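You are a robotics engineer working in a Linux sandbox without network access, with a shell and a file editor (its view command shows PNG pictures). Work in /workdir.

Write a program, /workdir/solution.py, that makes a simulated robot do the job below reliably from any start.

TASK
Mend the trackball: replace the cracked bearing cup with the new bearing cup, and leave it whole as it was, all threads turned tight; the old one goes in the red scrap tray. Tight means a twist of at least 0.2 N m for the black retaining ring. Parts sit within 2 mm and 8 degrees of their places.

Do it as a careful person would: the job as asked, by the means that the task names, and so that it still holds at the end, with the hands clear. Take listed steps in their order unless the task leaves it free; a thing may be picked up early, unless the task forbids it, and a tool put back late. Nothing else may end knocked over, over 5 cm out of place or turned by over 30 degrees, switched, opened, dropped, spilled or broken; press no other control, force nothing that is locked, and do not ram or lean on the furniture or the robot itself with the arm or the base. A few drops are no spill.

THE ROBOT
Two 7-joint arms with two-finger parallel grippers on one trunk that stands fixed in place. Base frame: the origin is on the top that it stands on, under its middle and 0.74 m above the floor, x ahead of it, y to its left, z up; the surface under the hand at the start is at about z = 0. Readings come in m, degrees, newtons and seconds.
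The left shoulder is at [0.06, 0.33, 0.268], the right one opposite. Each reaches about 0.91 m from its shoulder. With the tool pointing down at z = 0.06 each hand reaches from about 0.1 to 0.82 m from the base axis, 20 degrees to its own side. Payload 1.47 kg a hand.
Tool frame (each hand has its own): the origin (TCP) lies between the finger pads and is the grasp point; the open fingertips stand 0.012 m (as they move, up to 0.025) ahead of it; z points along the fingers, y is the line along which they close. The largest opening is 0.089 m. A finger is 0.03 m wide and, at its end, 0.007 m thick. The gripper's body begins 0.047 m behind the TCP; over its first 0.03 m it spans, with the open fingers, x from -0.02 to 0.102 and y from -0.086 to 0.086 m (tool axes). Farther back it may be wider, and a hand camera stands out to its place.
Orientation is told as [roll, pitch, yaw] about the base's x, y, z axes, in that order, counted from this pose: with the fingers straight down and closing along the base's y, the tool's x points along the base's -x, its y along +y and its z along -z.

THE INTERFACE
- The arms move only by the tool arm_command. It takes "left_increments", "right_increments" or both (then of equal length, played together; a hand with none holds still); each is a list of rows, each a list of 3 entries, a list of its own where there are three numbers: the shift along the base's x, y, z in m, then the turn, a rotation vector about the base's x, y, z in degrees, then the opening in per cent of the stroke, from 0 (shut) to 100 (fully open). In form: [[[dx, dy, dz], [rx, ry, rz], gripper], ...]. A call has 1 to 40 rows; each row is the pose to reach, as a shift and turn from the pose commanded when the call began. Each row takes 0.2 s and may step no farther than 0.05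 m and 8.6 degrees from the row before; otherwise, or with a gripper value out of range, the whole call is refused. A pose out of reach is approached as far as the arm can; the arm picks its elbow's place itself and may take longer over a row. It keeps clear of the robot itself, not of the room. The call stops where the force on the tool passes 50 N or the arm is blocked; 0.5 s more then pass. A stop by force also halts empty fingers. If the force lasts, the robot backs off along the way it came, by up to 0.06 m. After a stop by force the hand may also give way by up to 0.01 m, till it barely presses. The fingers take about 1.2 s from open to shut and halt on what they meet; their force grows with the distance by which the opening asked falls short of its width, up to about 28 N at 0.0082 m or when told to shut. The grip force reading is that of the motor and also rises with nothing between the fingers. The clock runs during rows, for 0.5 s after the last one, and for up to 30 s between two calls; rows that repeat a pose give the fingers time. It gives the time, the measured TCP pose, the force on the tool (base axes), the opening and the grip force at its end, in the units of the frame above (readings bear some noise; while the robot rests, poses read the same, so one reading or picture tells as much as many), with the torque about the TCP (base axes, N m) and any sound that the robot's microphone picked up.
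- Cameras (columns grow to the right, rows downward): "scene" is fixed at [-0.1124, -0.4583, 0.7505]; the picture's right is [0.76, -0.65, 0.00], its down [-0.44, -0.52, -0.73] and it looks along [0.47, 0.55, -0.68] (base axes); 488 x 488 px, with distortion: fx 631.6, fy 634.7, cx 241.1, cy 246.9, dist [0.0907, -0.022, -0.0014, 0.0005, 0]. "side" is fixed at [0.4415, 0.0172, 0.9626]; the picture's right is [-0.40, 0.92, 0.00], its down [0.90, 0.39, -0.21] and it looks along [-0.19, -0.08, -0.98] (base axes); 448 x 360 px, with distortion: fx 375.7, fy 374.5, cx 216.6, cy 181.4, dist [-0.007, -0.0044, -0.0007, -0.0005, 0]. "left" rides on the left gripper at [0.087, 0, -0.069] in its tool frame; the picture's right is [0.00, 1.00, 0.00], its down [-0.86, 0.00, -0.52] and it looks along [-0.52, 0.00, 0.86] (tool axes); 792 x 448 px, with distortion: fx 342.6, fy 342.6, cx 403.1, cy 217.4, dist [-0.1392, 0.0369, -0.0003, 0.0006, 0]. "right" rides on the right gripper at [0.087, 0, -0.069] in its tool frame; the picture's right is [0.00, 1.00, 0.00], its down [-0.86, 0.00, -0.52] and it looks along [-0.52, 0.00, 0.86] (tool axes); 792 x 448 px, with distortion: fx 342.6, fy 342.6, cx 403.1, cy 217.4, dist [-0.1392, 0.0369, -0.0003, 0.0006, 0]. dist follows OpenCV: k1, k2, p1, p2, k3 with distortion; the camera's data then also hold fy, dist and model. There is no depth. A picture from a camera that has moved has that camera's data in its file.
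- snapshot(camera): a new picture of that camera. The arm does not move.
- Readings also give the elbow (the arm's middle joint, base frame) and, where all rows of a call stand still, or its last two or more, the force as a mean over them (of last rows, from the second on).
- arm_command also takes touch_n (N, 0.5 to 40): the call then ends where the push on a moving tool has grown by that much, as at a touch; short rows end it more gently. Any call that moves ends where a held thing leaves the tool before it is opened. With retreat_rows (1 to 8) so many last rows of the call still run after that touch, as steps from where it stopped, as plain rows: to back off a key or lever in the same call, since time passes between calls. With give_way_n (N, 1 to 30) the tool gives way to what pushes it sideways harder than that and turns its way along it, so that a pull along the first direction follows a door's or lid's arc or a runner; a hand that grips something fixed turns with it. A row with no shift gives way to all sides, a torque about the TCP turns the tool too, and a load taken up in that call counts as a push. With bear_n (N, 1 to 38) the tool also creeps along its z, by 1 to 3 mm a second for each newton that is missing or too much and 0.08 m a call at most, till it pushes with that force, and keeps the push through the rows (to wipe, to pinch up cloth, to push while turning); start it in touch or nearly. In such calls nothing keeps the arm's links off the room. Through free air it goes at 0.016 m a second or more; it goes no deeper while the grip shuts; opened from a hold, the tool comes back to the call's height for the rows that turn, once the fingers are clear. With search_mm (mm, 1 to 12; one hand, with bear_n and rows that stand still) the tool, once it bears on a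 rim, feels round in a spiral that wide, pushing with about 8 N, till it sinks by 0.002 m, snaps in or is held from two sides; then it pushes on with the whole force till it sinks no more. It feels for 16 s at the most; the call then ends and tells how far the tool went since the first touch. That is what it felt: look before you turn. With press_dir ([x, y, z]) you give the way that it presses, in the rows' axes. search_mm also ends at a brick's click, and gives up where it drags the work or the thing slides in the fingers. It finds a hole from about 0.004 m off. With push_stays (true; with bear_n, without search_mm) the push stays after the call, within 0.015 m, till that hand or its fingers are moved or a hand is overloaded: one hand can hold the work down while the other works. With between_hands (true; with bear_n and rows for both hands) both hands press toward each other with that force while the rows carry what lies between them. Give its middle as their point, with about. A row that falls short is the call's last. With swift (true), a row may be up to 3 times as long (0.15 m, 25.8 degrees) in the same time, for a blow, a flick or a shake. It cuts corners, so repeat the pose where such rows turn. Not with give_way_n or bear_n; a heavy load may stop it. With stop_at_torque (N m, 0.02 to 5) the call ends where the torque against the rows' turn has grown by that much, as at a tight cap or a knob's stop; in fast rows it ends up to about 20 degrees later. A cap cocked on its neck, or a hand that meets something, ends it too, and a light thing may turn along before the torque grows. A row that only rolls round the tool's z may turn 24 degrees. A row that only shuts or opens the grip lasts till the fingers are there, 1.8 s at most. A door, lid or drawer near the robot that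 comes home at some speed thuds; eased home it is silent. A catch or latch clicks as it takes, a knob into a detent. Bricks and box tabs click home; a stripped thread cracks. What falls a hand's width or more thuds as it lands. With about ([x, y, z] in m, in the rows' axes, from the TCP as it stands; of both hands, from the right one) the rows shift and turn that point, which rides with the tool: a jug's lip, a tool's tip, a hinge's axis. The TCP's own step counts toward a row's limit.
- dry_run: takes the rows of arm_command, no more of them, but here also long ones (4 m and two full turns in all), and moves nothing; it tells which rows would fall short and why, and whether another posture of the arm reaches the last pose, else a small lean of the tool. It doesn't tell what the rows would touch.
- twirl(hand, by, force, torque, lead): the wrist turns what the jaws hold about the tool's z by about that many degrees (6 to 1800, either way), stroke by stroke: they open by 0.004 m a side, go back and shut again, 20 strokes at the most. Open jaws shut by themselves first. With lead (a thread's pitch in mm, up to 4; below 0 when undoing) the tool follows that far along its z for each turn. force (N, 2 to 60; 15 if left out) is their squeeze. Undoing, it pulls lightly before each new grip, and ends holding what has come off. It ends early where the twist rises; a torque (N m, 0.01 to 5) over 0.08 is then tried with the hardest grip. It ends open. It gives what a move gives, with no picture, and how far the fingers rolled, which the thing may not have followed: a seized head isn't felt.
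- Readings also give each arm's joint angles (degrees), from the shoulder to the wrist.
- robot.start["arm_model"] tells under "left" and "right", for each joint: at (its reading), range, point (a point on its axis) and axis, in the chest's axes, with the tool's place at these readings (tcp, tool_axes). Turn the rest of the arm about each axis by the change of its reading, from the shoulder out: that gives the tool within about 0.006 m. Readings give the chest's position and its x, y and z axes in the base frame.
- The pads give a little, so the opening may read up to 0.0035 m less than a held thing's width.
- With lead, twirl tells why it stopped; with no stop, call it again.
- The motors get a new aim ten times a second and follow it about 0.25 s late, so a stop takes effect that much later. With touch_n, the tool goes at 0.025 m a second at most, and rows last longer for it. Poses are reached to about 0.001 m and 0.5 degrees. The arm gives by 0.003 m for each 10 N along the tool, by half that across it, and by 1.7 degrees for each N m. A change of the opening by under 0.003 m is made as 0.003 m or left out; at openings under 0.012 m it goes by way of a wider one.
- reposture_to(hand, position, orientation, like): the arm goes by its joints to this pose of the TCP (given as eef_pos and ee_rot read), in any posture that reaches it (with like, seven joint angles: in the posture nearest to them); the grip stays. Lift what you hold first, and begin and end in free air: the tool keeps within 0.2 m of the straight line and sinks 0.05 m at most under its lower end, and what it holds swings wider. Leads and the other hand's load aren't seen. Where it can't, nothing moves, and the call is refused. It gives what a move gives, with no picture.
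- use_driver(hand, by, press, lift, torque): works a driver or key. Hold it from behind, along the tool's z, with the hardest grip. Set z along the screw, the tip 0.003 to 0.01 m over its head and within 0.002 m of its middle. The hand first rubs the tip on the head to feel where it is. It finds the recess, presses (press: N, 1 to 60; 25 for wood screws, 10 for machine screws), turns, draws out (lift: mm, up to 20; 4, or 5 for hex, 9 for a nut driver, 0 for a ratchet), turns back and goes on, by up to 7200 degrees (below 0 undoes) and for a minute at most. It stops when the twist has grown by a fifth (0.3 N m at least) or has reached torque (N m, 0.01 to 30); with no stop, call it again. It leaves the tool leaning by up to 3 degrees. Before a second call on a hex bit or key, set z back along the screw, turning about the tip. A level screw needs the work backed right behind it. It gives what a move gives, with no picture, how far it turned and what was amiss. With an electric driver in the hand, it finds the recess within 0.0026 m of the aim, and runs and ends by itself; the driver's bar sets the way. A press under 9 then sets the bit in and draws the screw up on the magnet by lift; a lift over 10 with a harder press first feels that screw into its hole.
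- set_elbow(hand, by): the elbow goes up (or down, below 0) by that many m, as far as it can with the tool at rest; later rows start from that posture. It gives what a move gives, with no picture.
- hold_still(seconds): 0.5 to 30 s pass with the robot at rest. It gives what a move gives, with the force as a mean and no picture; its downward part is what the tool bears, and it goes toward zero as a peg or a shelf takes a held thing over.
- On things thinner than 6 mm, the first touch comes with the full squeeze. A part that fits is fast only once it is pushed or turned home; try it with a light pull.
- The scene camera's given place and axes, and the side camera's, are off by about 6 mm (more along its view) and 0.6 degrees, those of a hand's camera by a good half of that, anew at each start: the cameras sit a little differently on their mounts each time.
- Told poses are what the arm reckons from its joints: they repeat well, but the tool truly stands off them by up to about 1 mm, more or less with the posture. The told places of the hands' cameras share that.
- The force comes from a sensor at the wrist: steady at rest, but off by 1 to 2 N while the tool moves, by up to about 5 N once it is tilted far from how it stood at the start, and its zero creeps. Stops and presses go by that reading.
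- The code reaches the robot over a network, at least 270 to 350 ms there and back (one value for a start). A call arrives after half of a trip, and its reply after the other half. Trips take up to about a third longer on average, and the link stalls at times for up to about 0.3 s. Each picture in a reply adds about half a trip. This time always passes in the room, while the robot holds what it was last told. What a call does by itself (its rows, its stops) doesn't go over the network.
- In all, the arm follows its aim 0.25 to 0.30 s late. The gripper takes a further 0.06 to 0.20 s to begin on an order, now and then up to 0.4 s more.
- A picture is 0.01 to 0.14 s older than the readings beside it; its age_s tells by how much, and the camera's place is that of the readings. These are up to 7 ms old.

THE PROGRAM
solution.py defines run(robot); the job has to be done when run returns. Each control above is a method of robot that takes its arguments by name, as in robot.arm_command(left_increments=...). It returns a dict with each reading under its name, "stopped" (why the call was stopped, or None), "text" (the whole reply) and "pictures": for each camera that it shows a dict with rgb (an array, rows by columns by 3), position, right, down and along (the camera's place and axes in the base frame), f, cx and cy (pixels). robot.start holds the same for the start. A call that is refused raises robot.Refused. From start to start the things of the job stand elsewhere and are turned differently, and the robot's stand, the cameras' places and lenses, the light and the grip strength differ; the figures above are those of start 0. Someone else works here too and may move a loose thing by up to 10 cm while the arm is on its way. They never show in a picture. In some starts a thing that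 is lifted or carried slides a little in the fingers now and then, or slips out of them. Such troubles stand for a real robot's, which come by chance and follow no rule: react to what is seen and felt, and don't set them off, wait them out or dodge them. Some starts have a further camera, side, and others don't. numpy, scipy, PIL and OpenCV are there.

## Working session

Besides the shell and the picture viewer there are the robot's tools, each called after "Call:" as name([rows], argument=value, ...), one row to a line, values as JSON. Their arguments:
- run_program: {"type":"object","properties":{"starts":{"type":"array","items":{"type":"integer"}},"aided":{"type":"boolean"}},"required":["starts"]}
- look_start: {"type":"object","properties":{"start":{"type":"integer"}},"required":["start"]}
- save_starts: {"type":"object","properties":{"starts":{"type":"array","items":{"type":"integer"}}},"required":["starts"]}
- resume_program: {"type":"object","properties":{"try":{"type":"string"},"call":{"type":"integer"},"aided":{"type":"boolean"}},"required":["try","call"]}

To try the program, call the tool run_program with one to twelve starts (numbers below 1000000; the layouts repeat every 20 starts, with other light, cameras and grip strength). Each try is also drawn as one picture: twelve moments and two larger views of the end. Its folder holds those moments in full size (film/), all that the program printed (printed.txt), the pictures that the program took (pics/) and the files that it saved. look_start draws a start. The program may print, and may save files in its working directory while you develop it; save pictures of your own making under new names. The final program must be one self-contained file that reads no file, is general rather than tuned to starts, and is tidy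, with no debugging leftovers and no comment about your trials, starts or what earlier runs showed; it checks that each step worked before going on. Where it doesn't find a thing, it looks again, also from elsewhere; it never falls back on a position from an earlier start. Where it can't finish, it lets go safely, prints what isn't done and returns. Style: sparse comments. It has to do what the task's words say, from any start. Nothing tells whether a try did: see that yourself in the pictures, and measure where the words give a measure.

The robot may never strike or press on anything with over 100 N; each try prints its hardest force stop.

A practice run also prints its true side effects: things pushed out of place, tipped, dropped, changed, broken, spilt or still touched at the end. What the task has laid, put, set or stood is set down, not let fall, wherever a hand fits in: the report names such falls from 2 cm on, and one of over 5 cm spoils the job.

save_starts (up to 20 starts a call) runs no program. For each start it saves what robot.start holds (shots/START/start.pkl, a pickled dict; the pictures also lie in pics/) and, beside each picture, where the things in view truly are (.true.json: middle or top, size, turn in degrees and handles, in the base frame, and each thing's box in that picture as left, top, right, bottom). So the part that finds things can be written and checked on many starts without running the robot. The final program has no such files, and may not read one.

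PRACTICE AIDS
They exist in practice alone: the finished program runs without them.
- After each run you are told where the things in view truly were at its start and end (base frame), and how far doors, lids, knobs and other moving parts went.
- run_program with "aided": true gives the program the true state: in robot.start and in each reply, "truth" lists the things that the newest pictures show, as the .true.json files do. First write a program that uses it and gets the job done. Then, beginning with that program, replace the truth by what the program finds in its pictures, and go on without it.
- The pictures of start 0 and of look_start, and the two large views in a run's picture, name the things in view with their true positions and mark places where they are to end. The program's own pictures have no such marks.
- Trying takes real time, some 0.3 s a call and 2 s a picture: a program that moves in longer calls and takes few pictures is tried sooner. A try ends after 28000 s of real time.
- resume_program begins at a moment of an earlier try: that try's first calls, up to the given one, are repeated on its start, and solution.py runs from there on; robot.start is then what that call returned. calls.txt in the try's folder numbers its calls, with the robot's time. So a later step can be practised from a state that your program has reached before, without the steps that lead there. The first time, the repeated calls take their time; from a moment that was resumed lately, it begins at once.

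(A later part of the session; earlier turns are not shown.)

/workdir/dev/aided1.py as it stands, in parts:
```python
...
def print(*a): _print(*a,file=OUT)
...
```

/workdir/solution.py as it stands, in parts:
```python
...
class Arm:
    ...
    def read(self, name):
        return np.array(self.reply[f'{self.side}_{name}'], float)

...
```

```bash
cd /workdir && wc -l dev/core.py && sed -n 1,420p dev/core.py
```

```text
794 dev/core.py
"""Mend the trackball with the right hand and its camera.

Ring off, ball onto its rest, cracked cup into the scrap tray, new cup in, ball in, ring on.
"""
from collections import namedtuple

import cv2
import numpy as np
from scipy.ndimage import distance_transform_edt, maximum_filter
from scipy.optimize import least_squares
from scipy.spatial.transform import Rotation

STROKE = 0.0888
SHOULDERS = {'left': (0.06, 0.33), 'right': (0.06, -0.33)}
NEAREST = 0.21  # to a shoulder
UP = np.array([0.0, 0.0, 1.0])

TABLE, BOARD, TRAY_FLOOR, BALL_REST, HOUSING = 0.0, 0.010, 0.014, 0.012, 0.030
HOUSING_SIZE = (0.112, 0.130)
TRAVEL = 0.10
SURVEY_HEIGHT = 0.29
CARRY, OVER_BALL = 0.060, 0.080  # the underside of a carried part
VIEW_LEAD = 0.035
YAWS = (0, -30, 30, -60, 60, -90, 90)
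THREAD_START = 0.0038  # the ring on its thread, over its tight height
TIGHTEN = 0.4
ATTEMPTS = 8

# A round part is known by the arcs of its outline: radius, height over its middle, the side
# that shows, and how (brightness, red, blue) rise from outside to inside.
Arc = namedtuple('Arc', 'radius height side contrast')
ALL, NEAR, FAR, GLOBE = 'all', 'near', 'far', 'globe'
RING_ARCS = (Arc(0.0168, 0.013, ALL, (-1, 1, 1)), Arc(0.0212, 0.013, ALL, (2, 0, 0)),
             Arc(0.029, -0.0107, NEAR, (-1, 0, -1)), Arc(0.0267, 0.007, FAR, (-1, 0, -1)))
BALL_ARCS = (Arc(0.0164, 0.0, GLOBE, (0, 1, 0)),)
CUP_ARCS = (Arc(0.0211, 0.0105, ALL, (1, 0, -0.5)), Arc(0.0183, 0.0105, ALL, (-2, 0, 0)),
            Arc(0.0047, -0.0055, ALL, (-1, 0, 1)), Arc(0.0211, -0.0105, NEAR, (0.5, 0, -1)))
REST_ARCS = (Arc(0.007, 0.0, ALL, (1, 0, 1)), Arc(0.0141, 0.003, ALL, (-1, 0, -1)))
COLLAR_ARCS = (Arc(0.0246, -0.007, NEAR, (-1, 0, 0)), Arc(0.0246, 0.0, FAR, (-1, 0, 0)))
COLLAR_TOP = 0.037
BEADS = Arc(0.0135, 0.003, ALL, None)

# The colour along the arc must lie between low and high.
Tint = namedtuple('Tint', 'arc low high')
BLACK = Tint(Arc(0.024, 0.009, ALL, None), (0, -0.08, -0.08), (0.7, 0.08, 0.09))
RED = Tint(Arc(0.009, 0.0, GLOBE, None), (0, 0.2, -1), (2, 1, 0))
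WHITE = Tint(Arc(0.0196, 0.0105, ALL, None), (0.35, -0.06, -0.055), (2, 0.06, 0.07))
TAN = Tint(Arc(0.0196, 0.0105, ALL, None), (0.3, -0.03, -0.3), (2, 0.15, -0.055))

# seated: height of the middle in the trackball; grip: height of the TCP over the middle.
Part = namedtuple('Part', 'name arcs tint width height seated grip opening')
RING = Part('retaining ring', RING_ARCS, BLACK, 0.058, 0.026, 0.043, 0.013, 0.070)
BALL = Part('ball', BALL_ARCS, RED, 0.034, 0.034, 0.049, 0.0215, 0.043)
OLD_CUP = Part('cracked cup', CUP_ARCS, TAN, 0.042, 0.021, 0.0345, 0.0275, 0.050)
NEW_CUP = Part('new cup', CUP_ARCS, WHITE, 0.042, 0.021, 0.0345, 0.0275, 0.051)

Pose = namedtuple('Pose', 'centre axis quality')
LEVEL = ((0.0, 0.0),)
TILTS = LEVEL + tuple((0.45 * np.cos(a), 0.45 * np.sin(a)) for a in np.radians(range(0, 360, 45)))
FINE_TILTS = tuple((0.15 * i, 0.15 * j) for i in range(-5, 6) for j in range(-5, 6) if i * i + j * j <= 26)


class Setback(Exception):
    """A step went wrong and may be tried again."""


class Unfinished(Exception):
    """The job cannot go on."""


def unit(v):
    return v / np.linalg.norm(v, axis=-1, keepdims=True)


def at_height(point, z):
    return np.array([point[0], point[1], z], float)


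def apart(a, b):
    return np.linalg.norm(np.asarray(a)[..., :2] - np.asarray(b)[..., :2], axis=-1)


def turned(points, yaw):
    return Rotation.from_euler('z', yaw, degrees=True).apply(points)


def leaning(tilt):
    return Rotation.from_rotvec([tilt[0], tilt[1], 0.0]).apply(UP)


def upright(pose):
    return pose.axis[2] > np.cos(np.radians(6))


def level_grid(around, reach, step):
    dx, dy = (np.arange(-r, r + 1e-9, step) for r in np.broadcast_to(reach, 2))
    return np.stack(np.meshgrid(dx, dy, [0.0], indexing='ij'), -1)[:, :, 0] + around


def outside(points, middle, sides, yaw):
    """How far points lie outside a rectangle; below zero inside it."""
    return (np.abs(turned(points - middle, -yaw)[..., :2]) - np.asarray(sides) / 2).max(-1)


def sunk(part, pose, seat):
    """Whether a pose would put a part inside the housing or the table."""
    around = np.cross(pose.axis, [turned([1, 0, 0], yaw) for yaw in range(0, 360, 30)])
    rim = pose.centre - pose.axis * part.height / 2 + unit(around) * part.width / 2
    on_housing = (outside(rim, seat, HOUSING_SIZE, 0) < -0.015) & ((apart(rim, seat) > 0.025) | (part is RING))
    return np.any(rim[:, 2] < np.where(on_housing, HOUSING, TABLE) - 0.007)


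class View:
    """A picture of the hand camera, as brightness, red and blue."""

    def __init__(self, picture, mount, cast):
        self.picture = picture
        self.aim(mount)
        r, g, b = cv2.split(cv2.GaussianBlur(picture['rgb'].astype(np.float32), (0, 0), 0.8))
        total = r + g + b + 30
        self.colours = cv2.merge([np.sqrt(total / 765), (r - g) / total, (b - r) / total]) - np.float32(cast)

    def aim(self, mount):
        told = np.column_stack([self.picture[k] for k in ('right', 'down', 'along')])
        self.eye = np.asarray(self.picture['position']) + told @ mount[:3]
        self.axes = told @ Rotation.from_rotvec(mount[3:]).as_matrix()

    def project(self, points):
        p = self.picture
        q = (points - self.eye) @ self.axes
        x, y = (np.clip(q[..., k] / np.maximum(q[..., 2], 1e-3), -2, 2) for k in (0, 1))
        k1, k2, p1, p2, k3 = p.get('dist', np.zeros(5))
        r2 = x * x + y * y
        radial = 1 + r2 * (k1 + r2 * (k2 + r2 * k3))
        return np.stack([p['cx'] + p['f'] * (x * radial + 2 * p1 * x * y + p2 * (r2 + 2 * x * x)),
                         p['cy'] + p.get('fy', p['f']) * (y * radial + p1 * (r2 + 2 * y * y) + 2 * p2 * x * y)], -1)

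    def sample(self, pixels):
        """Colours at pixels; NaN outside the picture."""
        flat = pixels.reshape(-1, pixels.shape[-2], 2).astype(np.float32)
        chunks = [cv2.remap(self.colours, flat[k:k + 30000], None, cv2.INTER_LINEAR, borderValue=(np.nan,) * 3)
                  for k in range(0, len(flat), 30000)]
        return np.concatenate(chunks).reshape(pixels.shape[:-1] + (3,))

    def at(self, points):
        return self.sample(self.project(points))

    def follow(self, ray, z):
        return self.eye + ray * (z - self.eye[2]) / ray[2]

    def outline(self, arc, centre, axis, count):
        """Points along an arc and their outward directions, for one centre or many."""
        toward = unit(self.eye - centre)
        if arc.side == GLOBE:
            axis, toward = toward, -self.axes[:, 1]
        first = unit(toward - axis * np.sum(toward * axis, -1, keepdims=True) + 1e-9)
        second = np.cross(axis, first)
        if arc.side in (NEAR, FAR):
            angles = np.linspace(-1.2, 1.2, count // 2) + np.pi * (arc.side == FAR)
        else:
            angles = np.arange(count) * 2 * np.pi / count
        outward = np.cos(angles)[:, None] * first[..., None, :] + np.sin(angles)[:, None] * second[..., None, :]
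        return (centre + arc.height * axis)[..., None, :] + arc.radius * outward, outward

    def tinted(self, tint, centre, axis=UP):
        colours = self.at(self.outline(tint.arc, centre, axis, 10)[0])
        return np.all((colours > tint.low) & (colours < tint.high), -1).mean(-1) > 0.55

    def match(self, arcs, centres, axis, gap):
        """How well the outline shows round each of the centres, from -1 to 1."""
        scores = []
        for arc in arcs:
            points, outward = self.outline(arc, centres, axis, 20)
            rise = (self.at(points - gap * outward) - self.at(points + gap * outward)) @ np.float32(arc.contrast)
            scores.append(np.nan_to_num(np.tanh(rise / 0.06)))
        return np.concatenate(scores, -1).mean(-1)

    def search(self, arcs, tint, around, reach, step, heights=None, tilts=LEVEL):
        """Separate matches near a point, the best first."""
        grid = level_grid(around, reach, step)
        variants = [(z, leaning(tilt)) for z in heights or [around[2]] for tilt in tilts]
        scores = np.zeros((len(variants),) + grid.shape[:2])
        for score, (z, axis) in zip(scores, variants):
            grid[..., 2] = z
            likely = self.tinted(tint, grid, axis) if tint else np.ones(score.shape, bool)
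            if likely.any():
                score[likely] = self.match(arcs, grid[likely], axis, max(0.75 * step, 0.0008))
        best = scores.max(0)
        found = []
        for i, j in np.argwhere((best == maximum_filter(best, int(0.03 / step))) & (best > 0.2)):
            z, axis = variants[scores[:, i, j].argmax()]
            found.append(Pose(at_height(grid[i, j], z), axis, best[i, j]))
        return sorted(found, key=lambda pose: -pose.quality)

    def edges(self, arc, pose, reach):
        """The strongest edge across each point of an arc: pixel, normal and whether it is clear."""
        points, outward = self.outline(arc, pose.centre, pose.axis, 60)
        pixels = self.project(points)
        normal = unit(np.gradient(pixels, axis=0) + 1e-9)[:, ::-1] * [1, -1]
        normal *= np.sign(np.sum((self.project(points + 1e-4 * outward) - pixels) * normal, -1))[:, None]
        offsets = np.arange(-reach - 1, reach + 1.1, 0.2)
        profile = self.sample(pixels[:, None] + offsets[:, None] * normal[:, None]) @ np.float32(arc.contrast)
        rise = np.nan_to_num(profile[:, :-10] - profile[:, 10:])
        best = rise.argmax(1)
        clear = (rise.max(1) > 0.015) & (best > 0) & (best < rise.shape[1] - 1)
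        return pixels + offsets[5 + best, None] * normal, normal, clear

    def misfit(self, arcs, pose, found):
        return np.concatenate([
            np.sum((self.project(self.outline(arc, pose.centre, pose.axis, 60)[0]) - pixels) * normal, -1)[clear]
            for arc, (pixels, normal, clear) in zip(arcs, found)])

    def refine(self, arcs, pose, rise=1e-6, lean=1e-6):
        """Fit a pose to the edges; its height and tilt may change by about rise and lean."""
        start = np.r_[pose.centre, np.arcsin([-pose.axis[1], pose.axis[0]])]
        slack = np.array([0.01, 0.01, rise, lean, lean])

        def posed(change):
            values = start + change * slack
            return Pose(values[:3], leaning(values[3:]), 0.0)

        change = np.zeros(5)
        for reach in (5, 3, 2, 2):
            found = [self.edges(arc, posed(change), reach) for arc in arcs]
            change = least_squares(lambda c: np.r_[self.misfit(arcs, posed(c), found), c], change,
                                   loss='cauchy', f_scale=0.3 * reach, max_nfev=10).x
        hits = np.sum(np.abs(self.misfit(arcs, posed(change), found)) < 1.0)
        return posed(change)._replace(quality=hits / sum(len(clear) for _, _, clear in found))

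    def guesses(self, part, near, heights):
        """Rough poses of a part: level at the expected height, at other heights, then leaning."""
        yield from self.search(part.arcs, part.tint, near, 0.04, 0.0015)[:1]
        yield from self.search(part.arcs, part.tint, near, 0.04, 0.0015, heights)[:2]
        if part is not BALL:
            for guess in self.search(part.arcs, part.tint, near, 0.04, 0.0015, heights, TILTS)[:2]:
                finer = [guess.centre[2] + 0.004 * k for k in range(-3, 4)]
                yield from self.search(part.arcs, part.tint, guess.centre, 0.006, 0.0015, finer, FINE_TILTS)[:1]

    def locate(self, part, near, seat):
        """A part's pose in a close view, or None."""
        heights = [z + part.height / 2 for z in (TABLE, BOARD, TRAY_FLOOR, HOUSING)] + [part.seated]
        best = None
        for guess in self.guesses(part, near, heights):
            pose = self.refine(part.arcs, guess, rise=0.005, lean=0.2)
            needed = best.quality if best else 0.35 if part is RING and not upright(pose) else 0.5
            if pose.quality >= needed and self.tinted(part.tint, pose.centre, pose.axis) and not sunk(part, pose, seat):
                best = pose
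                if pose.quality > 0.65 or (upright(pose) and guess.quality > 0.6):
                    break
        if best and upright(best):
            for z in [near[2]] + sorted(heights, key=lambda z: abs(z - best.centre[2])):
                if abs(z - best.centre[2]) < (0.005 if part is BALL else 0.002):
                    return self.refine(part.arcs, Pose(self.follow(best.centre - self.eye, z), UP, 0.0))
        return best

    def ball_offset(self, point, direction):
        """How far along a direction the ball lies from a point. In the fingers' shade only its red shows."""
        line = point + np.arange(-0.045, 0.05, 0.0005)[:, None] * direction
        strip = line + np.linspace(-0.004, 0.004, 9)[:, None, None] * np.cross(UP, direction)
        red = line[self.at(strip)[..., 1].mean(0) > 0.04]
        if len(red) < 60:
            return 0.0
        return (self.follow(unit(red[[0, -1]] - self.eye).sum(0), point[2]) - point) @ direction

    def bead_angle(self, centre):
        """Where a cup's three red beads stand, in degrees."""
        points, outward = self.outline(BEADS, centre, UP, 120)
        red = np.nan_to_num(self.at(points + np.linspace(-0.002, 0.002, 5)[:, None, None] * outward)[..., 1]).max(0)
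        red = np.maximum(red - np.median(red) - 0.03, 0)
        return np.degrees(np.angle(np.sum(red * (outward[:, 0] + 1j * outward[:, 1]) ** 3))) / 3

    def tray(self, around):
        """The scrap tray as a rectangle (middle, sides, yaw), or None."""
        step = 0.002
        grid = level_grid(at_height(around, 0.024), (0.25, 0.4), step)
        red = (self.at(grid)[..., 1] > 0.13).astype(np.uint8)
        for contour in cv2.findContours(red, cv2.RETR_EXTERNAL, cv2.CHAIN_APPROX_NONE)[0]:
            points = grid[contour[:, 0, 1], contour[:, 0, 0], :2]
            middle, sides, yaw = cv2.minAreaRect(np.float32(1000 * points))
            if 72 < min(sides) < 100 and 98 < max(sides) < 128:
                return at_height(np.array(middle) / 1000, TRAY_FLOOR), np.array(sides) / 1000, yaw
        return None

    def free_spots(self, around):
        """Bare places on the blue board, the roomiest and nearest first."""
        step = 0.003
        grid = level_grid(at_height(around, BOARD), (0.15, 0.3), step)
        room = distance_transform_edt(self.at(grid)[..., 2] > 0.06) * step
        usable = (room > 0.032) & (grid[..., 0] > SHOULDERS['right'][0] + NEAREST) & (grid[..., 1] < 0.33)
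        merit = np.minimum(room, 0.05) - 0.05 * apart(grid, around)
        return grid[usable][np.argsort(-merit[usable])]


def mount_error(views, poses):
    """How the camera sits on its mount, from views of the seated ring; None if they disagree."""
    slack = np.r_[0.003, 0.003, 0.005, [0.006] * 3, 0.05, 0.05]
    found = [[view.edges(arc, pose, 2) for arc in RING_ARCS] for view, pose in zip(views, poses)]
    centre = at_height(np.mean([pose.centre for pose in poses], 0), RING.seated)

    def errors(change):
        values = change * slack
        pose = Pose(centre + np.r_[values[6:], 0], UP, 0.0)
        for view in views:
            view.aim(values[:6])
        return np.concatenate([view.misfit(RING_ARCS, pose, f) for view, f in zip(views, found)] + [2 * change])

    fit = least_squares(errors, least_squares(errors, np.zeros(8)).x, loss='cauchy', f_scale=0.6)
    return (fit.x * slack)[:6] if np.median(np.abs(fit.fun)) < 0.6 and np.abs(fit.x[:6]).max() < 5 else None


class Arm:
    """One arm, with its fingers pointing down."""

    def __init__(self, robot, side):
        self.robot, self.side = robot, side
        self.reply = robot.start
        self.opening = STROKE
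        self.aim = self.position

    def read(self, name):
        return np.array(self.reply[f'{self.side}_{name}'], float)

    @property
    def position(self):
        return self.read('eef_pos')

    @property
    def yaw(self):
        """The hand's yaw, with the whole turns that the wrist is wound by."""
        wrist = self.read('joint angles')[6] + 180
        rough = self.bearing(self.position) + (wrist if self.side == 'left' else -wrist)
        return rough + (self.read('ee_rot')[2] - rough + 180) % 360 - 180

    def bearing(self, point):
        x, y = np.asarray(point[:2]) - SHOULDERS[self.side]
        return np.degrees(np.arctan2(y, x))

    def shift(self, offset, turn=(0, 0, 0), step=0.04, rests=1, **options):
        """Move in a straight line; tells whether a touch that was asked for ended the move."""
        offset, turn = np.array(offset, float), np.array(turn, float)
        count = max(1, int(np.ceil(max(np.linalg.norm(offset) / step, np.linalg.norm(turn) / 8))))
        rows = [[(offset * k / count).tolist(), (turn * k / count).tolist(), 100 * (self.opening / STROKE)]
                for k in range(1, count + 1)]
        self.reply = self.robot.arm_command(**{f'{self.side}_increments': rows + rows[-1:] * rests}, **options)
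        stopped = self.reply['stopped']
        # Each move ends with a scatter of its own, so the aim follows the readings only in part.
        miss = self.position - (self.aim + offset)
        self.aim = self.position - (0 if stopped or np.linalg.norm(miss) > 0.002 else 0.75 * miss)
        if 'out of reach' in self.reply['text']:
            raise Setback('a place is out of reach')
        if stopped and 'as much as was asked' not in stopped and 'it sank' not in stopped:
            raise Setback(stopped)
        return bool(stopped)

    def move(self, target, yaw=None, step=0.04):
        yaw = self.yaw if yaw is None else yaw
        for legs in range(int(abs(yaw - self.yaw) // 150) + 1, 0, -1):
            wanted = Rotation.from_euler('z', self.yaw + (yaw - self.yaw) / legs, degrees=True)
            turn = wanted * Rotation.from_euler('xyz', self.read('ee_rot'), degrees=True).inv()
            self.shift((target - self.aim) / legs, turn.as_rotvec(degrees=True), step)

    def can_pass(self, points, yaw):
        rows = [[(point - self.position).tolist(), [0, 0, yaw - self.yaw], 100] for point in points]
        return 'every row is in reach' in self.robot.dry_run(**{f'{self.side}_increments': rows})['text']

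    def go(self, choices, down_to=None, step=0.04):
        """Go to the first (place, yaw) that is in reach, straight or round a corner."""
        for target, yaw in choices:
            ways = [[target]]
            if abs(target[2] - self.position[2]) > 0.07:
                ways += [[at_height(self.position, target[2]), target], [at_height(target, self.position[2]), target]]
            for way in ways:
                if self.can_pass(way if down_to is None else way + [at_height(target, down_to)], yaw):
                    for point in way:
                        self.move(point, yaw, step)
                    return
        raise Setback('a place is out of reach')

    def rise(self, z, step=0.025):
        if z > self.position[2] + 0.003:
            self.shift((z - self.aim[2]) * UP, step=step)

    def lower(self, z, touch):
        return self.shift((z - self.aim[2]) * UP, touch_n=touch)

    def grip(self, opening):
        self.opening = opening
        self.shift((0, 0, 0))

    def raise_elbow(self):
        if abs(self.read('joint angles')[2]) > 50:
            self.reply = self.robot.set_elbow(hand=self.side, by=0.15)
            self.aim = self.position

    def twirl(self, by, torque):
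        """Turn what the fingers hold along a 2 mm thread; gives the angle and why it stopped."""
        self.reply = self.robot.twirl(hand=self.side, by=by, force=30, torque=torque, lead=np.sign(by) * 2.0)
        self.aim = self.position
        return abs(float(self.reply['fingers rolled'])), self.reply['stopped'] or ''


class Job:
    def __init__(self, robot):
        self.robot = robot
        self.arm = Arm(robot, 'right')
        self.mount, self.cast = np.zeros(6), np.zeros(3)
        self.seat = self.tray = self.rest = self.held = self.view = None
        self.places, self.spots, self.snags = {}, [], []
        self.sag = 0.0
        self.old_beads = None

    # Seeing

    def snapshot(self):
        self.view = View(self.robot.snapshot(camera='right')['pictures']['right'], self.mount, self.cast)
        return self.view

    def look(self, choices):
        self.arm.rise(TRAVEL)
        self.arm.go(choices)
```

```bash
cd /workdir && sed -n 420,900p dev/core.py; cat dev/build.sh
```

```text
        self.arm.go(choices)
        self.arm.raise_elbow()
        return self.snapshot()

    def look_at(self, point, height=TRAVEL, yaws=YAWS):
        return self.look((at_height(point, height) + turned([VIEW_LEAD, 0, 0], yaw), yaw) for yaw in yaws)

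    def surveys(self):
        """Views of the board from high up, each from another place."""
        middle = 0.05 if self.seat is None else self.seat[1] - 0.04
        for spot in ((0.24, middle), (0.33, middle - 0.13), (0.33, min(middle + 0.16, 0.22)), (0.38, middle)):
            yield self.look((at_height(place, SURVEY_HEIGHT), 0) for place in (spot, (0.30, 0.05)))

    def inspect(self, part, near):
        """Look closely at where a part should be; gives its pose or None."""
        # The leaflet stands just beyond the board: go there only for a part that is really seen.
        aim = np.minimum(near, (self.seat[0] + 0.135, 1, 1))
        for _ in range(3):
            pose = self.look_at(aim).locate(part, near, self.seat)
            if pose is None:
                self.places.pop(part, None)
                return None
            if part is BALL and np.linalg.norm(pose.centre - at_height(self.seat, BALL.seated)) < 0.005:
                pose = pose._replace(centre=at_height(self.seat, BALL.seated))
            self.places[part] = near = pose.centre
            if apart(near, aim) < 0.01:
                break
            aim = near
        return pose

    def find(self, part):
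        pose = self.inspect(part, self.places[part]) if part in self.places else None
        if pose:
            return pose
        heights = [z + part.height / 2 for z in (TABLE, BOARD, HOUSING)]
        for view in self.surveys():
            self.tray = view.tray(self.seat) or self.tray
            for tilts in (LEVEL, TILTS[1::2]):
                guesses = view.search(part.arcs, part.tint, self.seat + (0.04, 0, 0), (0.18, 0.36), 0.002, heights, tilts)
                for guess in guesses[:2]:
                    if guess.quality > (0.5 if tilts is LEVEL else 0.3):
                        pose = self.inspect(part, guess.centre)
                        if pose:
                            return pose
        raise Unfinished(f'the {part.name} is nowhere to be seen')

    def calibrate(self, centre):
        """Look at the ring from three sides to learn the camera's error; tells whether that worked."""
        views, poses = [], []
        for height, yaws in ((0.15, YAWS), (TRAVEL, (-120, 120)), (TRAVEL, YAWS)):
            view = self.look_at(centre, height, yaws)
            found = view.search(RING_ARCS, BLACK, centre, 0.025, 0.0015, [RING.seated + z for z in (-0.007, 0, 0.007)])
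            pose = view.refine(RING_ARCS, found[0], rise=0.005) if found else None
            if pose is None or pose.quality < 0.55:
                return False
            views.append(view)
            poses.append(pose)
        mount = mount_error(views, poses)
        if mount is None:
            return False
        self.mount = mount
        view.aim(mount)
        pose = view.locate(RING, centre, centre)
        if pose:
            self.seat = at_height(pose.centre, 0)
            self.places = {part: at_height(self.seat, part.seated) for part in (RING, BALL, OLD_CUP)}
        return pose is not None

    def find_trackball(self):
        for view in self.surveys():
            self.cast = self.cast + np.median(view.colours, (0, 1)) * (0, 1, 1)
            view = View(view.picture, self.mount, self.cast)
            for guess in view.search(RING_ARCS, BLACK, np.array([0.28, 0.05, RING.seated]), (0.12, 0.35), 0.002)[:3]:
                if view.tinted(RED, at_height(guess.centre, 0.056)) and self.calibrate(guess.centre):
                    return
        raise Unfinished('the trackball is nowhere to be seen')

    def find_tray(self):
        for view in self.surveys():
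            self.tray = view.tray(self.seat)
            if self.tray:
                return view
        raise Unfinished('the scrap tray is nowhere to be seen')

    def find_rest(self):
        for view in self.surveys():
            for guess in view.search(REST_ARCS, None, at_height(self.seat, BOARD), (0.11, 0.28), 0.002)[:1]:
                close = self.look_at(guess.centre)
                for match in close.search(REST_ARCS, None, guess.centre, 0.015, 0.001)[:1]:
                    if match.quality > 0.7:
                        self.rest = close.refine(REST_ARCS, match).centre
                        return
        raise Unfinished('the ball rest is nowhere to be seen')

    def take_stock(self):
        self.find_trackball()
        view = self.find_tray()
        self.spots = view.free_spots(self.seat)
        self.find_rest()
        self.find(NEW_CUP)

    # Handling

    def clear_the_way(self):
        idle = Arm(self.robot, 'left')
        idle.rise(0.38, step=0.04)
        aside = np.array([0.36, 0.58, 0.40])
        idle.move(aside, idle.yaw + idle.bearing(aside) - idle.bearing(idle.position))
        self.arm.rise(0.35, step=0.04)
        self.arm.move(np.array([0.30, 0.0, 0.35]), 0)

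    def room(self, points, part):
        """The least distance from points to the things that stand round a part."""
        gaps = [outside(points, self.seat, HOUSING_SIZE, 0)]
        gaps += [outside(points, *self.tray)] if self.tray else []
        gaps += [apart(points, place) - other.width / 2 for other, place in self.places.items() if other is not part]
        return np.min(gaps, 0)

    def grasp_yaws(self, part, pose):
        """Yaws to take a part by, the best first: across its lean, with room for the fingers."""
        yaws = YAWS
        if not upright(pose):
            yaws = ((np.degrees(np.arctan2(pose.axis[1], pose.axis[0])) + 90) % 180 - 90,) + YAWS
        if self.room(pose.centre, part) > 0:
            reach = part.opening / 2 + 0.008
            fingers = [(x, y, 0) for x in (-0.015, 0, 0.015) for y in (-reach, reach)]
            yaws = sorted(yaws, key=lambda yaw: -min(0.004, self.room(pose.centre + turned(fingers, yaw), part).min()))
        return sorted(yaws, key=lambda yaw: sum(abs(yaw - snag) < 40 for snag in self.snags))

    def check_hold(self):
        if abs(self.arm.read('width') - self.held.width + 0.001) > 0.0035:
            raise Setback(f'the {self.held.name} is not in the fingers as it should be')

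    def grasp(self, part, pose):
        arm, target = self.arm, pose.centre + part.grip * UP
        arm.opening = part.opening
        arm.go([(target + 0.025 * UP, yaw) for yaw in self.grasp_yaws(part, pose)], target[2])
        if arm.lower(target[2], touch=5) and arm.position[2] > target[2] + 0.002:
            self.snags.append(arm.yaw)
            raise Setback(f'the fingers met something over the {part.name}')
        arm.grip(0)
        self.held, self.snags = part, []
        self.sag = np.linalg.norm(pose.axis[:2]) * part.width / 3
        self.check_hold()

    def unscrew(self, pose):
        self.held = None
        if pose.centre[2] > RING.seated + 0.0015:
            # A ring that only lies on its thread gives no sign of coming off, so it is started first.
            self.arm.shift((0, 0, 0), rests=4, bear_n=6)
            self.arm.twirl(150, TIGHTEN)
        for torque in (1.0, 1.0, 1.5):
            stopped = self.arm.twirl(-720, torque)[1]
            if 'come off' in stopped:
                self.held = RING
                return self.check_hold()
            if 'nothing' in stopped:
                break
        raise Setback('the ring does not come off')

    def fetch(self, part):
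        """Take a part and tell how it stood; one that leans is first stood on the board."""
        for _ in range(2):
            pose = self.find(part)
            self.grasp(part, pose)
            if upright(pose):
                if part is RING and apart(pose.centre, self.seat) < 0.005:
                    self.unscrew(pose)
                return pose
            self.park()
        raise Setback(f'the {part.name} does not stand straight')

    def carry(self, goal, yaws):
        """Take the held part to over a place, no higher than need be."""
        arm, part = self.arm, self.held
        hang = part.grip + part.height / 2 + self.sag
        way = np.linspace(at_height(arm.position, CARRY + hang), at_height(goal, CARRY + hang), 60)
        ball_in = part is not BALL and apart(self.places.get(BALL, self.seat), self.seat) < 0.03
        over = np.flatnonzero((apart(way, self.seat) < 0.06) & ball_in)
        way[over, 2] = OVER_BALL + hang
        arm.rise(way[0, 2], step=0.015)
        self.check_hold()
        for k in sorted({*over[:1], *over[-1:]} - {0, len(way) - 1}):
            self.travel(way[k], yaws)
        self.travel(way[-1], yaws, goal[2] + part.grip)

    def travel(self, target, yaws, down_to=None):
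        self.places[self.held] = at_height(target, BOARD + self.held.height / 2)
        self.arm.go([(target, yaw) for yaw in yaws], down_to, step=0.03)
        self.check_hold()

    def set_down(self, goal, yaws=YAWS):
        """Lower the held part till it touches; gives how far it then is over the goal."""
        self.carry(goal, yaws)
        self.places[self.held] = goal
        return self.touch_down(goal + (self.held.grip + self.sag) * UP)

    def touch_down(self, target):
        self.arm.rise(target[2] + 0.018)
        self.arm.move(target + 0.018 * UP, step=0.02)
        self.arm.lower(target[2] - 0.016, touch=3)
        self.check_hold()
        return self.arm.position[2] - target[2]

    def release(self):
        part, self.held = self.held, None
        self.arm.grip(part.opening)
        self.arm.rise(TRAVEL)

    def centre_ball(self, goal):
        """A ball that has slid in the fingers would roll off its rest: move it over the middle."""
        along_pads = turned([1, 0, 0], self.arm.yaw)
        for _ in range(3):
            slid = self.snapshot().ball_offset(goal + 0.002 * UP, along_pads)
            if abs(slid) < 0.0045:
                return
            self.touch_down(at_height(self.arm.position - slid * along_pads, goal[2] + BALL.grip))

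    def stand(self, spot, floor):
        """Leave the held part on a surface; gives its pose as seen afterwards, or None."""
        part, goal = self.held, at_height(spot, floor + self.held.height / 2)
        if self.set_down(goal) > 0.011:
            raise Setback(f'something is under the {part.name}')
        if part is BALL:
            self.centre_ball(goal)
        self.release()
        return self.inspect(part, goal)

    def park(self):
        part = self.held
        if part is BALL:
            return self.stand(self.rest, BALL_REST)
        free = [spot for spot in self.spots if self.room(spot, part) > 0.042 and apart(spot, self.rest) > 0.07]
        if not free:
            raise Unfinished(f'there is no room to put the {part.name} down')
        try:
            return self.stand(free[0], BOARD)
        except Setback:
            self.spots = [spot for spot in self.spots if apart(spot, free[0]) > 0.04]
            raise

    def recover(self):
        """Get the hand empty and clear, setting down what it still holds."""
        for _ in range(3):
            try:
                if self.held and abs(self.arm.read('width') - self.held.width + 0.001) < 0.0035:
                    self.park()
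                else:
                    self.held = None
                    self.arm.grip(min(STROKE, max(self.arm.read('width') + 0.008, 0.05)))
                return self.arm.rise(TRAVEL)
            except Setback:
                continue
        raise Unfinished('the hand cannot get clear')

    def attempt(self, step):
        for _ in range(ATTEMPTS):
            try:
                return step()
            except Setback as setback:
                reason = setback
                self.recover()
        raise Unfinished(str(reason))

    # The steps

    def take_ring_off(self):
        self.fetch(RING)
        self.park()

    def take_ball_out(self):
        self.fetch(BALL)
        pose = self.park()
        if pose is None or apart(pose.centre, self.rest) > 0.005:
            raise Setback('the ball is not on its rest')

    def in_tray(self, pose):
        return pose is not None and outside(pose.centre, *self.tray) < -0.02 and pose.centre[2] < 0.03

    def tray_spot(self):
        """The tray's middle, or a place in it farther out where that is too near the shoulder."""
        spots = level_grid(self.tray[0], 0.024, 0.002).reshape(-1, 3)
        spots = spots[outside(spots, *self.tray) < -0.032]
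        cramped = np.maximum(NEAREST - apart(spots, SHOULDERS['right']), 0)
        return spots[np.argmin(apart(spots, self.tray[0]) + 3 * cramped)]

    def scrap_old_cup(self):
        self.find_tray()
        pose = self.fetch(OLD_CUP)
        if self.old_beads is None:
            self.old_beads = self.view.bead_angle(pose.centre)
        pose = self.stand(self.tray_spot(), TRAY_FLOOR)
        self.find_tray()
        if not self.in_tray(pose):
            raise Setback('the cracked cup is not in the tray')

    def check_seated(self, part, proud=0.0):
        home = at_height(self.seat, part.seated + proud)
        pose = self.inspect(part, home)
        if pose is None or not upright(pose) or np.linalg.norm(pose.centre - home) > 0.002:
            raise Setback(f'the {part.name} does not sit right')
        return pose

    def press_home(self, proud=0.0, yaws=YAWS):
        """Leave the held part so far over its place, feeling for the way in if it catches."""
        part, home = self.held, at_height(self.seat, self.held.seated + proud)
        if self.set_down(home, yaws) > 0.002:
            self.arm.shift((0, 0, 0), rests=2, bear_n=8, search_mm=3)
        self.arm.shift((0, 0, 0), rests=4, bear_n=6)
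        self.check_hold()
        if self.arm.position[2] - part.grip - home[2] > 0.005:
            raise Setback(f'the {part.name} does not go home')
        self.release()
        return self.check_seated(part, proud)

    def fit_new_cup(self):
        view = self.look_at(self.seat)
        for match in view.search(COLLAR_ARCS, None, at_height(self.seat, COLLAR_TOP), 0.01, 0.001)[:1]:
            collar = view.refine(COLLAR_ARCS, match)
            if collar.quality > 0.8:
                self.seat = at_height(collar.centre, 0)
        pose = self.fetch(NEW_CUP)
        yaw = (self.arm.yaw + self.old_beads - self.view.bead_angle(pose.centre) + 80) % 120 - 80
        self.press_home(yaws=(yaw, yaw + 120))

    def put_ball_back(self):
        self.fetch(BALL)
        if self.set_down(at_height(self.seat, BALL.seated)) > 0.009:
            raise Setback('the ball does not go in')
        self.release()
        self.check_seated(BALL)

    def screw_ring_on(self):
        self.fetch(RING)
        self.grasp(RING, self.press_home(THREAD_START))
        self.held = None
        self.arm.shift((0, 0, 0), rests=4, bear_n=6)
        angle, stopped = self.arm.twirl(1080, TIGHTEN)
        self.arm.grip(0.076)
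        self.check_seated(RING)
        if 'rose to the torque' not in stopped or angle < 360:
            raise Setback('the ring is not tight on its thread')

    def check_scrap(self):
        self.find_tray()
        if not self.in_tray(self.find(OLD_CUP)):
            self.scrap_old_cup()

    def withdraw(self):
        self.recover()
        self.arm.go([(np.array([0.30, 0.0, 0.22]), 0)])


def run(robot):
    job = Job(robot)
    steps = [('move the left hand aside', job.clear_the_way),
             ('find the trackball and its parts', job.take_stock),
             ('take the ring off', job.take_ring_off),
             ('take the ball out', job.take_ball_out),
             ('put the cracked cup in the scrap tray', job.scrap_old_cup),
             ('fit the new cup', job.fit_new_cup),
             ('put the ball back', job.put_ball_back),
             ('screw the ring on tight', job.screw_ring_on),
             ('check that the cracked cup is still in the tray', job.check_scrap)]
    try:
        while steps:
            job.attempt(steps[0][1])
            steps.pop(0)
        print('The trackball is mended.')
    except Exception as reason:
        print(f'Stopped: {reason}. Not done:', '; '.join(name for name, _ in steps))
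    try:
        job.withdraw()
    except (Setback, Unfinished, robot.Refused) as reason:
        print(f'The hand is not clear: {reason}')
#!/bin/sh
cd /workdir
if [ "$1" = final ]; then cp dev/core.py solution.py; else cat dev/core.py dev/hooks.py $1 > solution.py; fi
python3 -c "import ast;ast.parse(open('solution.py').read())" && wc -l solution.py
```

```bash
cd /workdir && dev/build.sh final && (python3 -m pyflakes solution.py 2>&1 | head) ; python3 - <<'E'
import ast,re,collections
src=open('/workdir/solution.py').read()
t=ast.parse(src)
names=set()
for n in ast.walk(t):
    if isinstance(n,(ast.FunctionDef,ast.ClassDef)): names.add(n.name)
for n in t.body:
    if isinstance(n,ast.Assign):
        for x in ast.walk(n.targets[0]):
            if isinstance(x,ast.Name): names.add(x.id)
for n in sorted(names):
    c=len(re.findall(r'\b'+n+r'\b',src))
    if c<2: print('unused',n)
print(re.findall(r'truth|open\(|pickle|json',src))
print(max(len(l) for l in src.splitlines()))
E
```

```text
794 solution.py
python3.13: No module named pyflakes
unused run
[]
122
```

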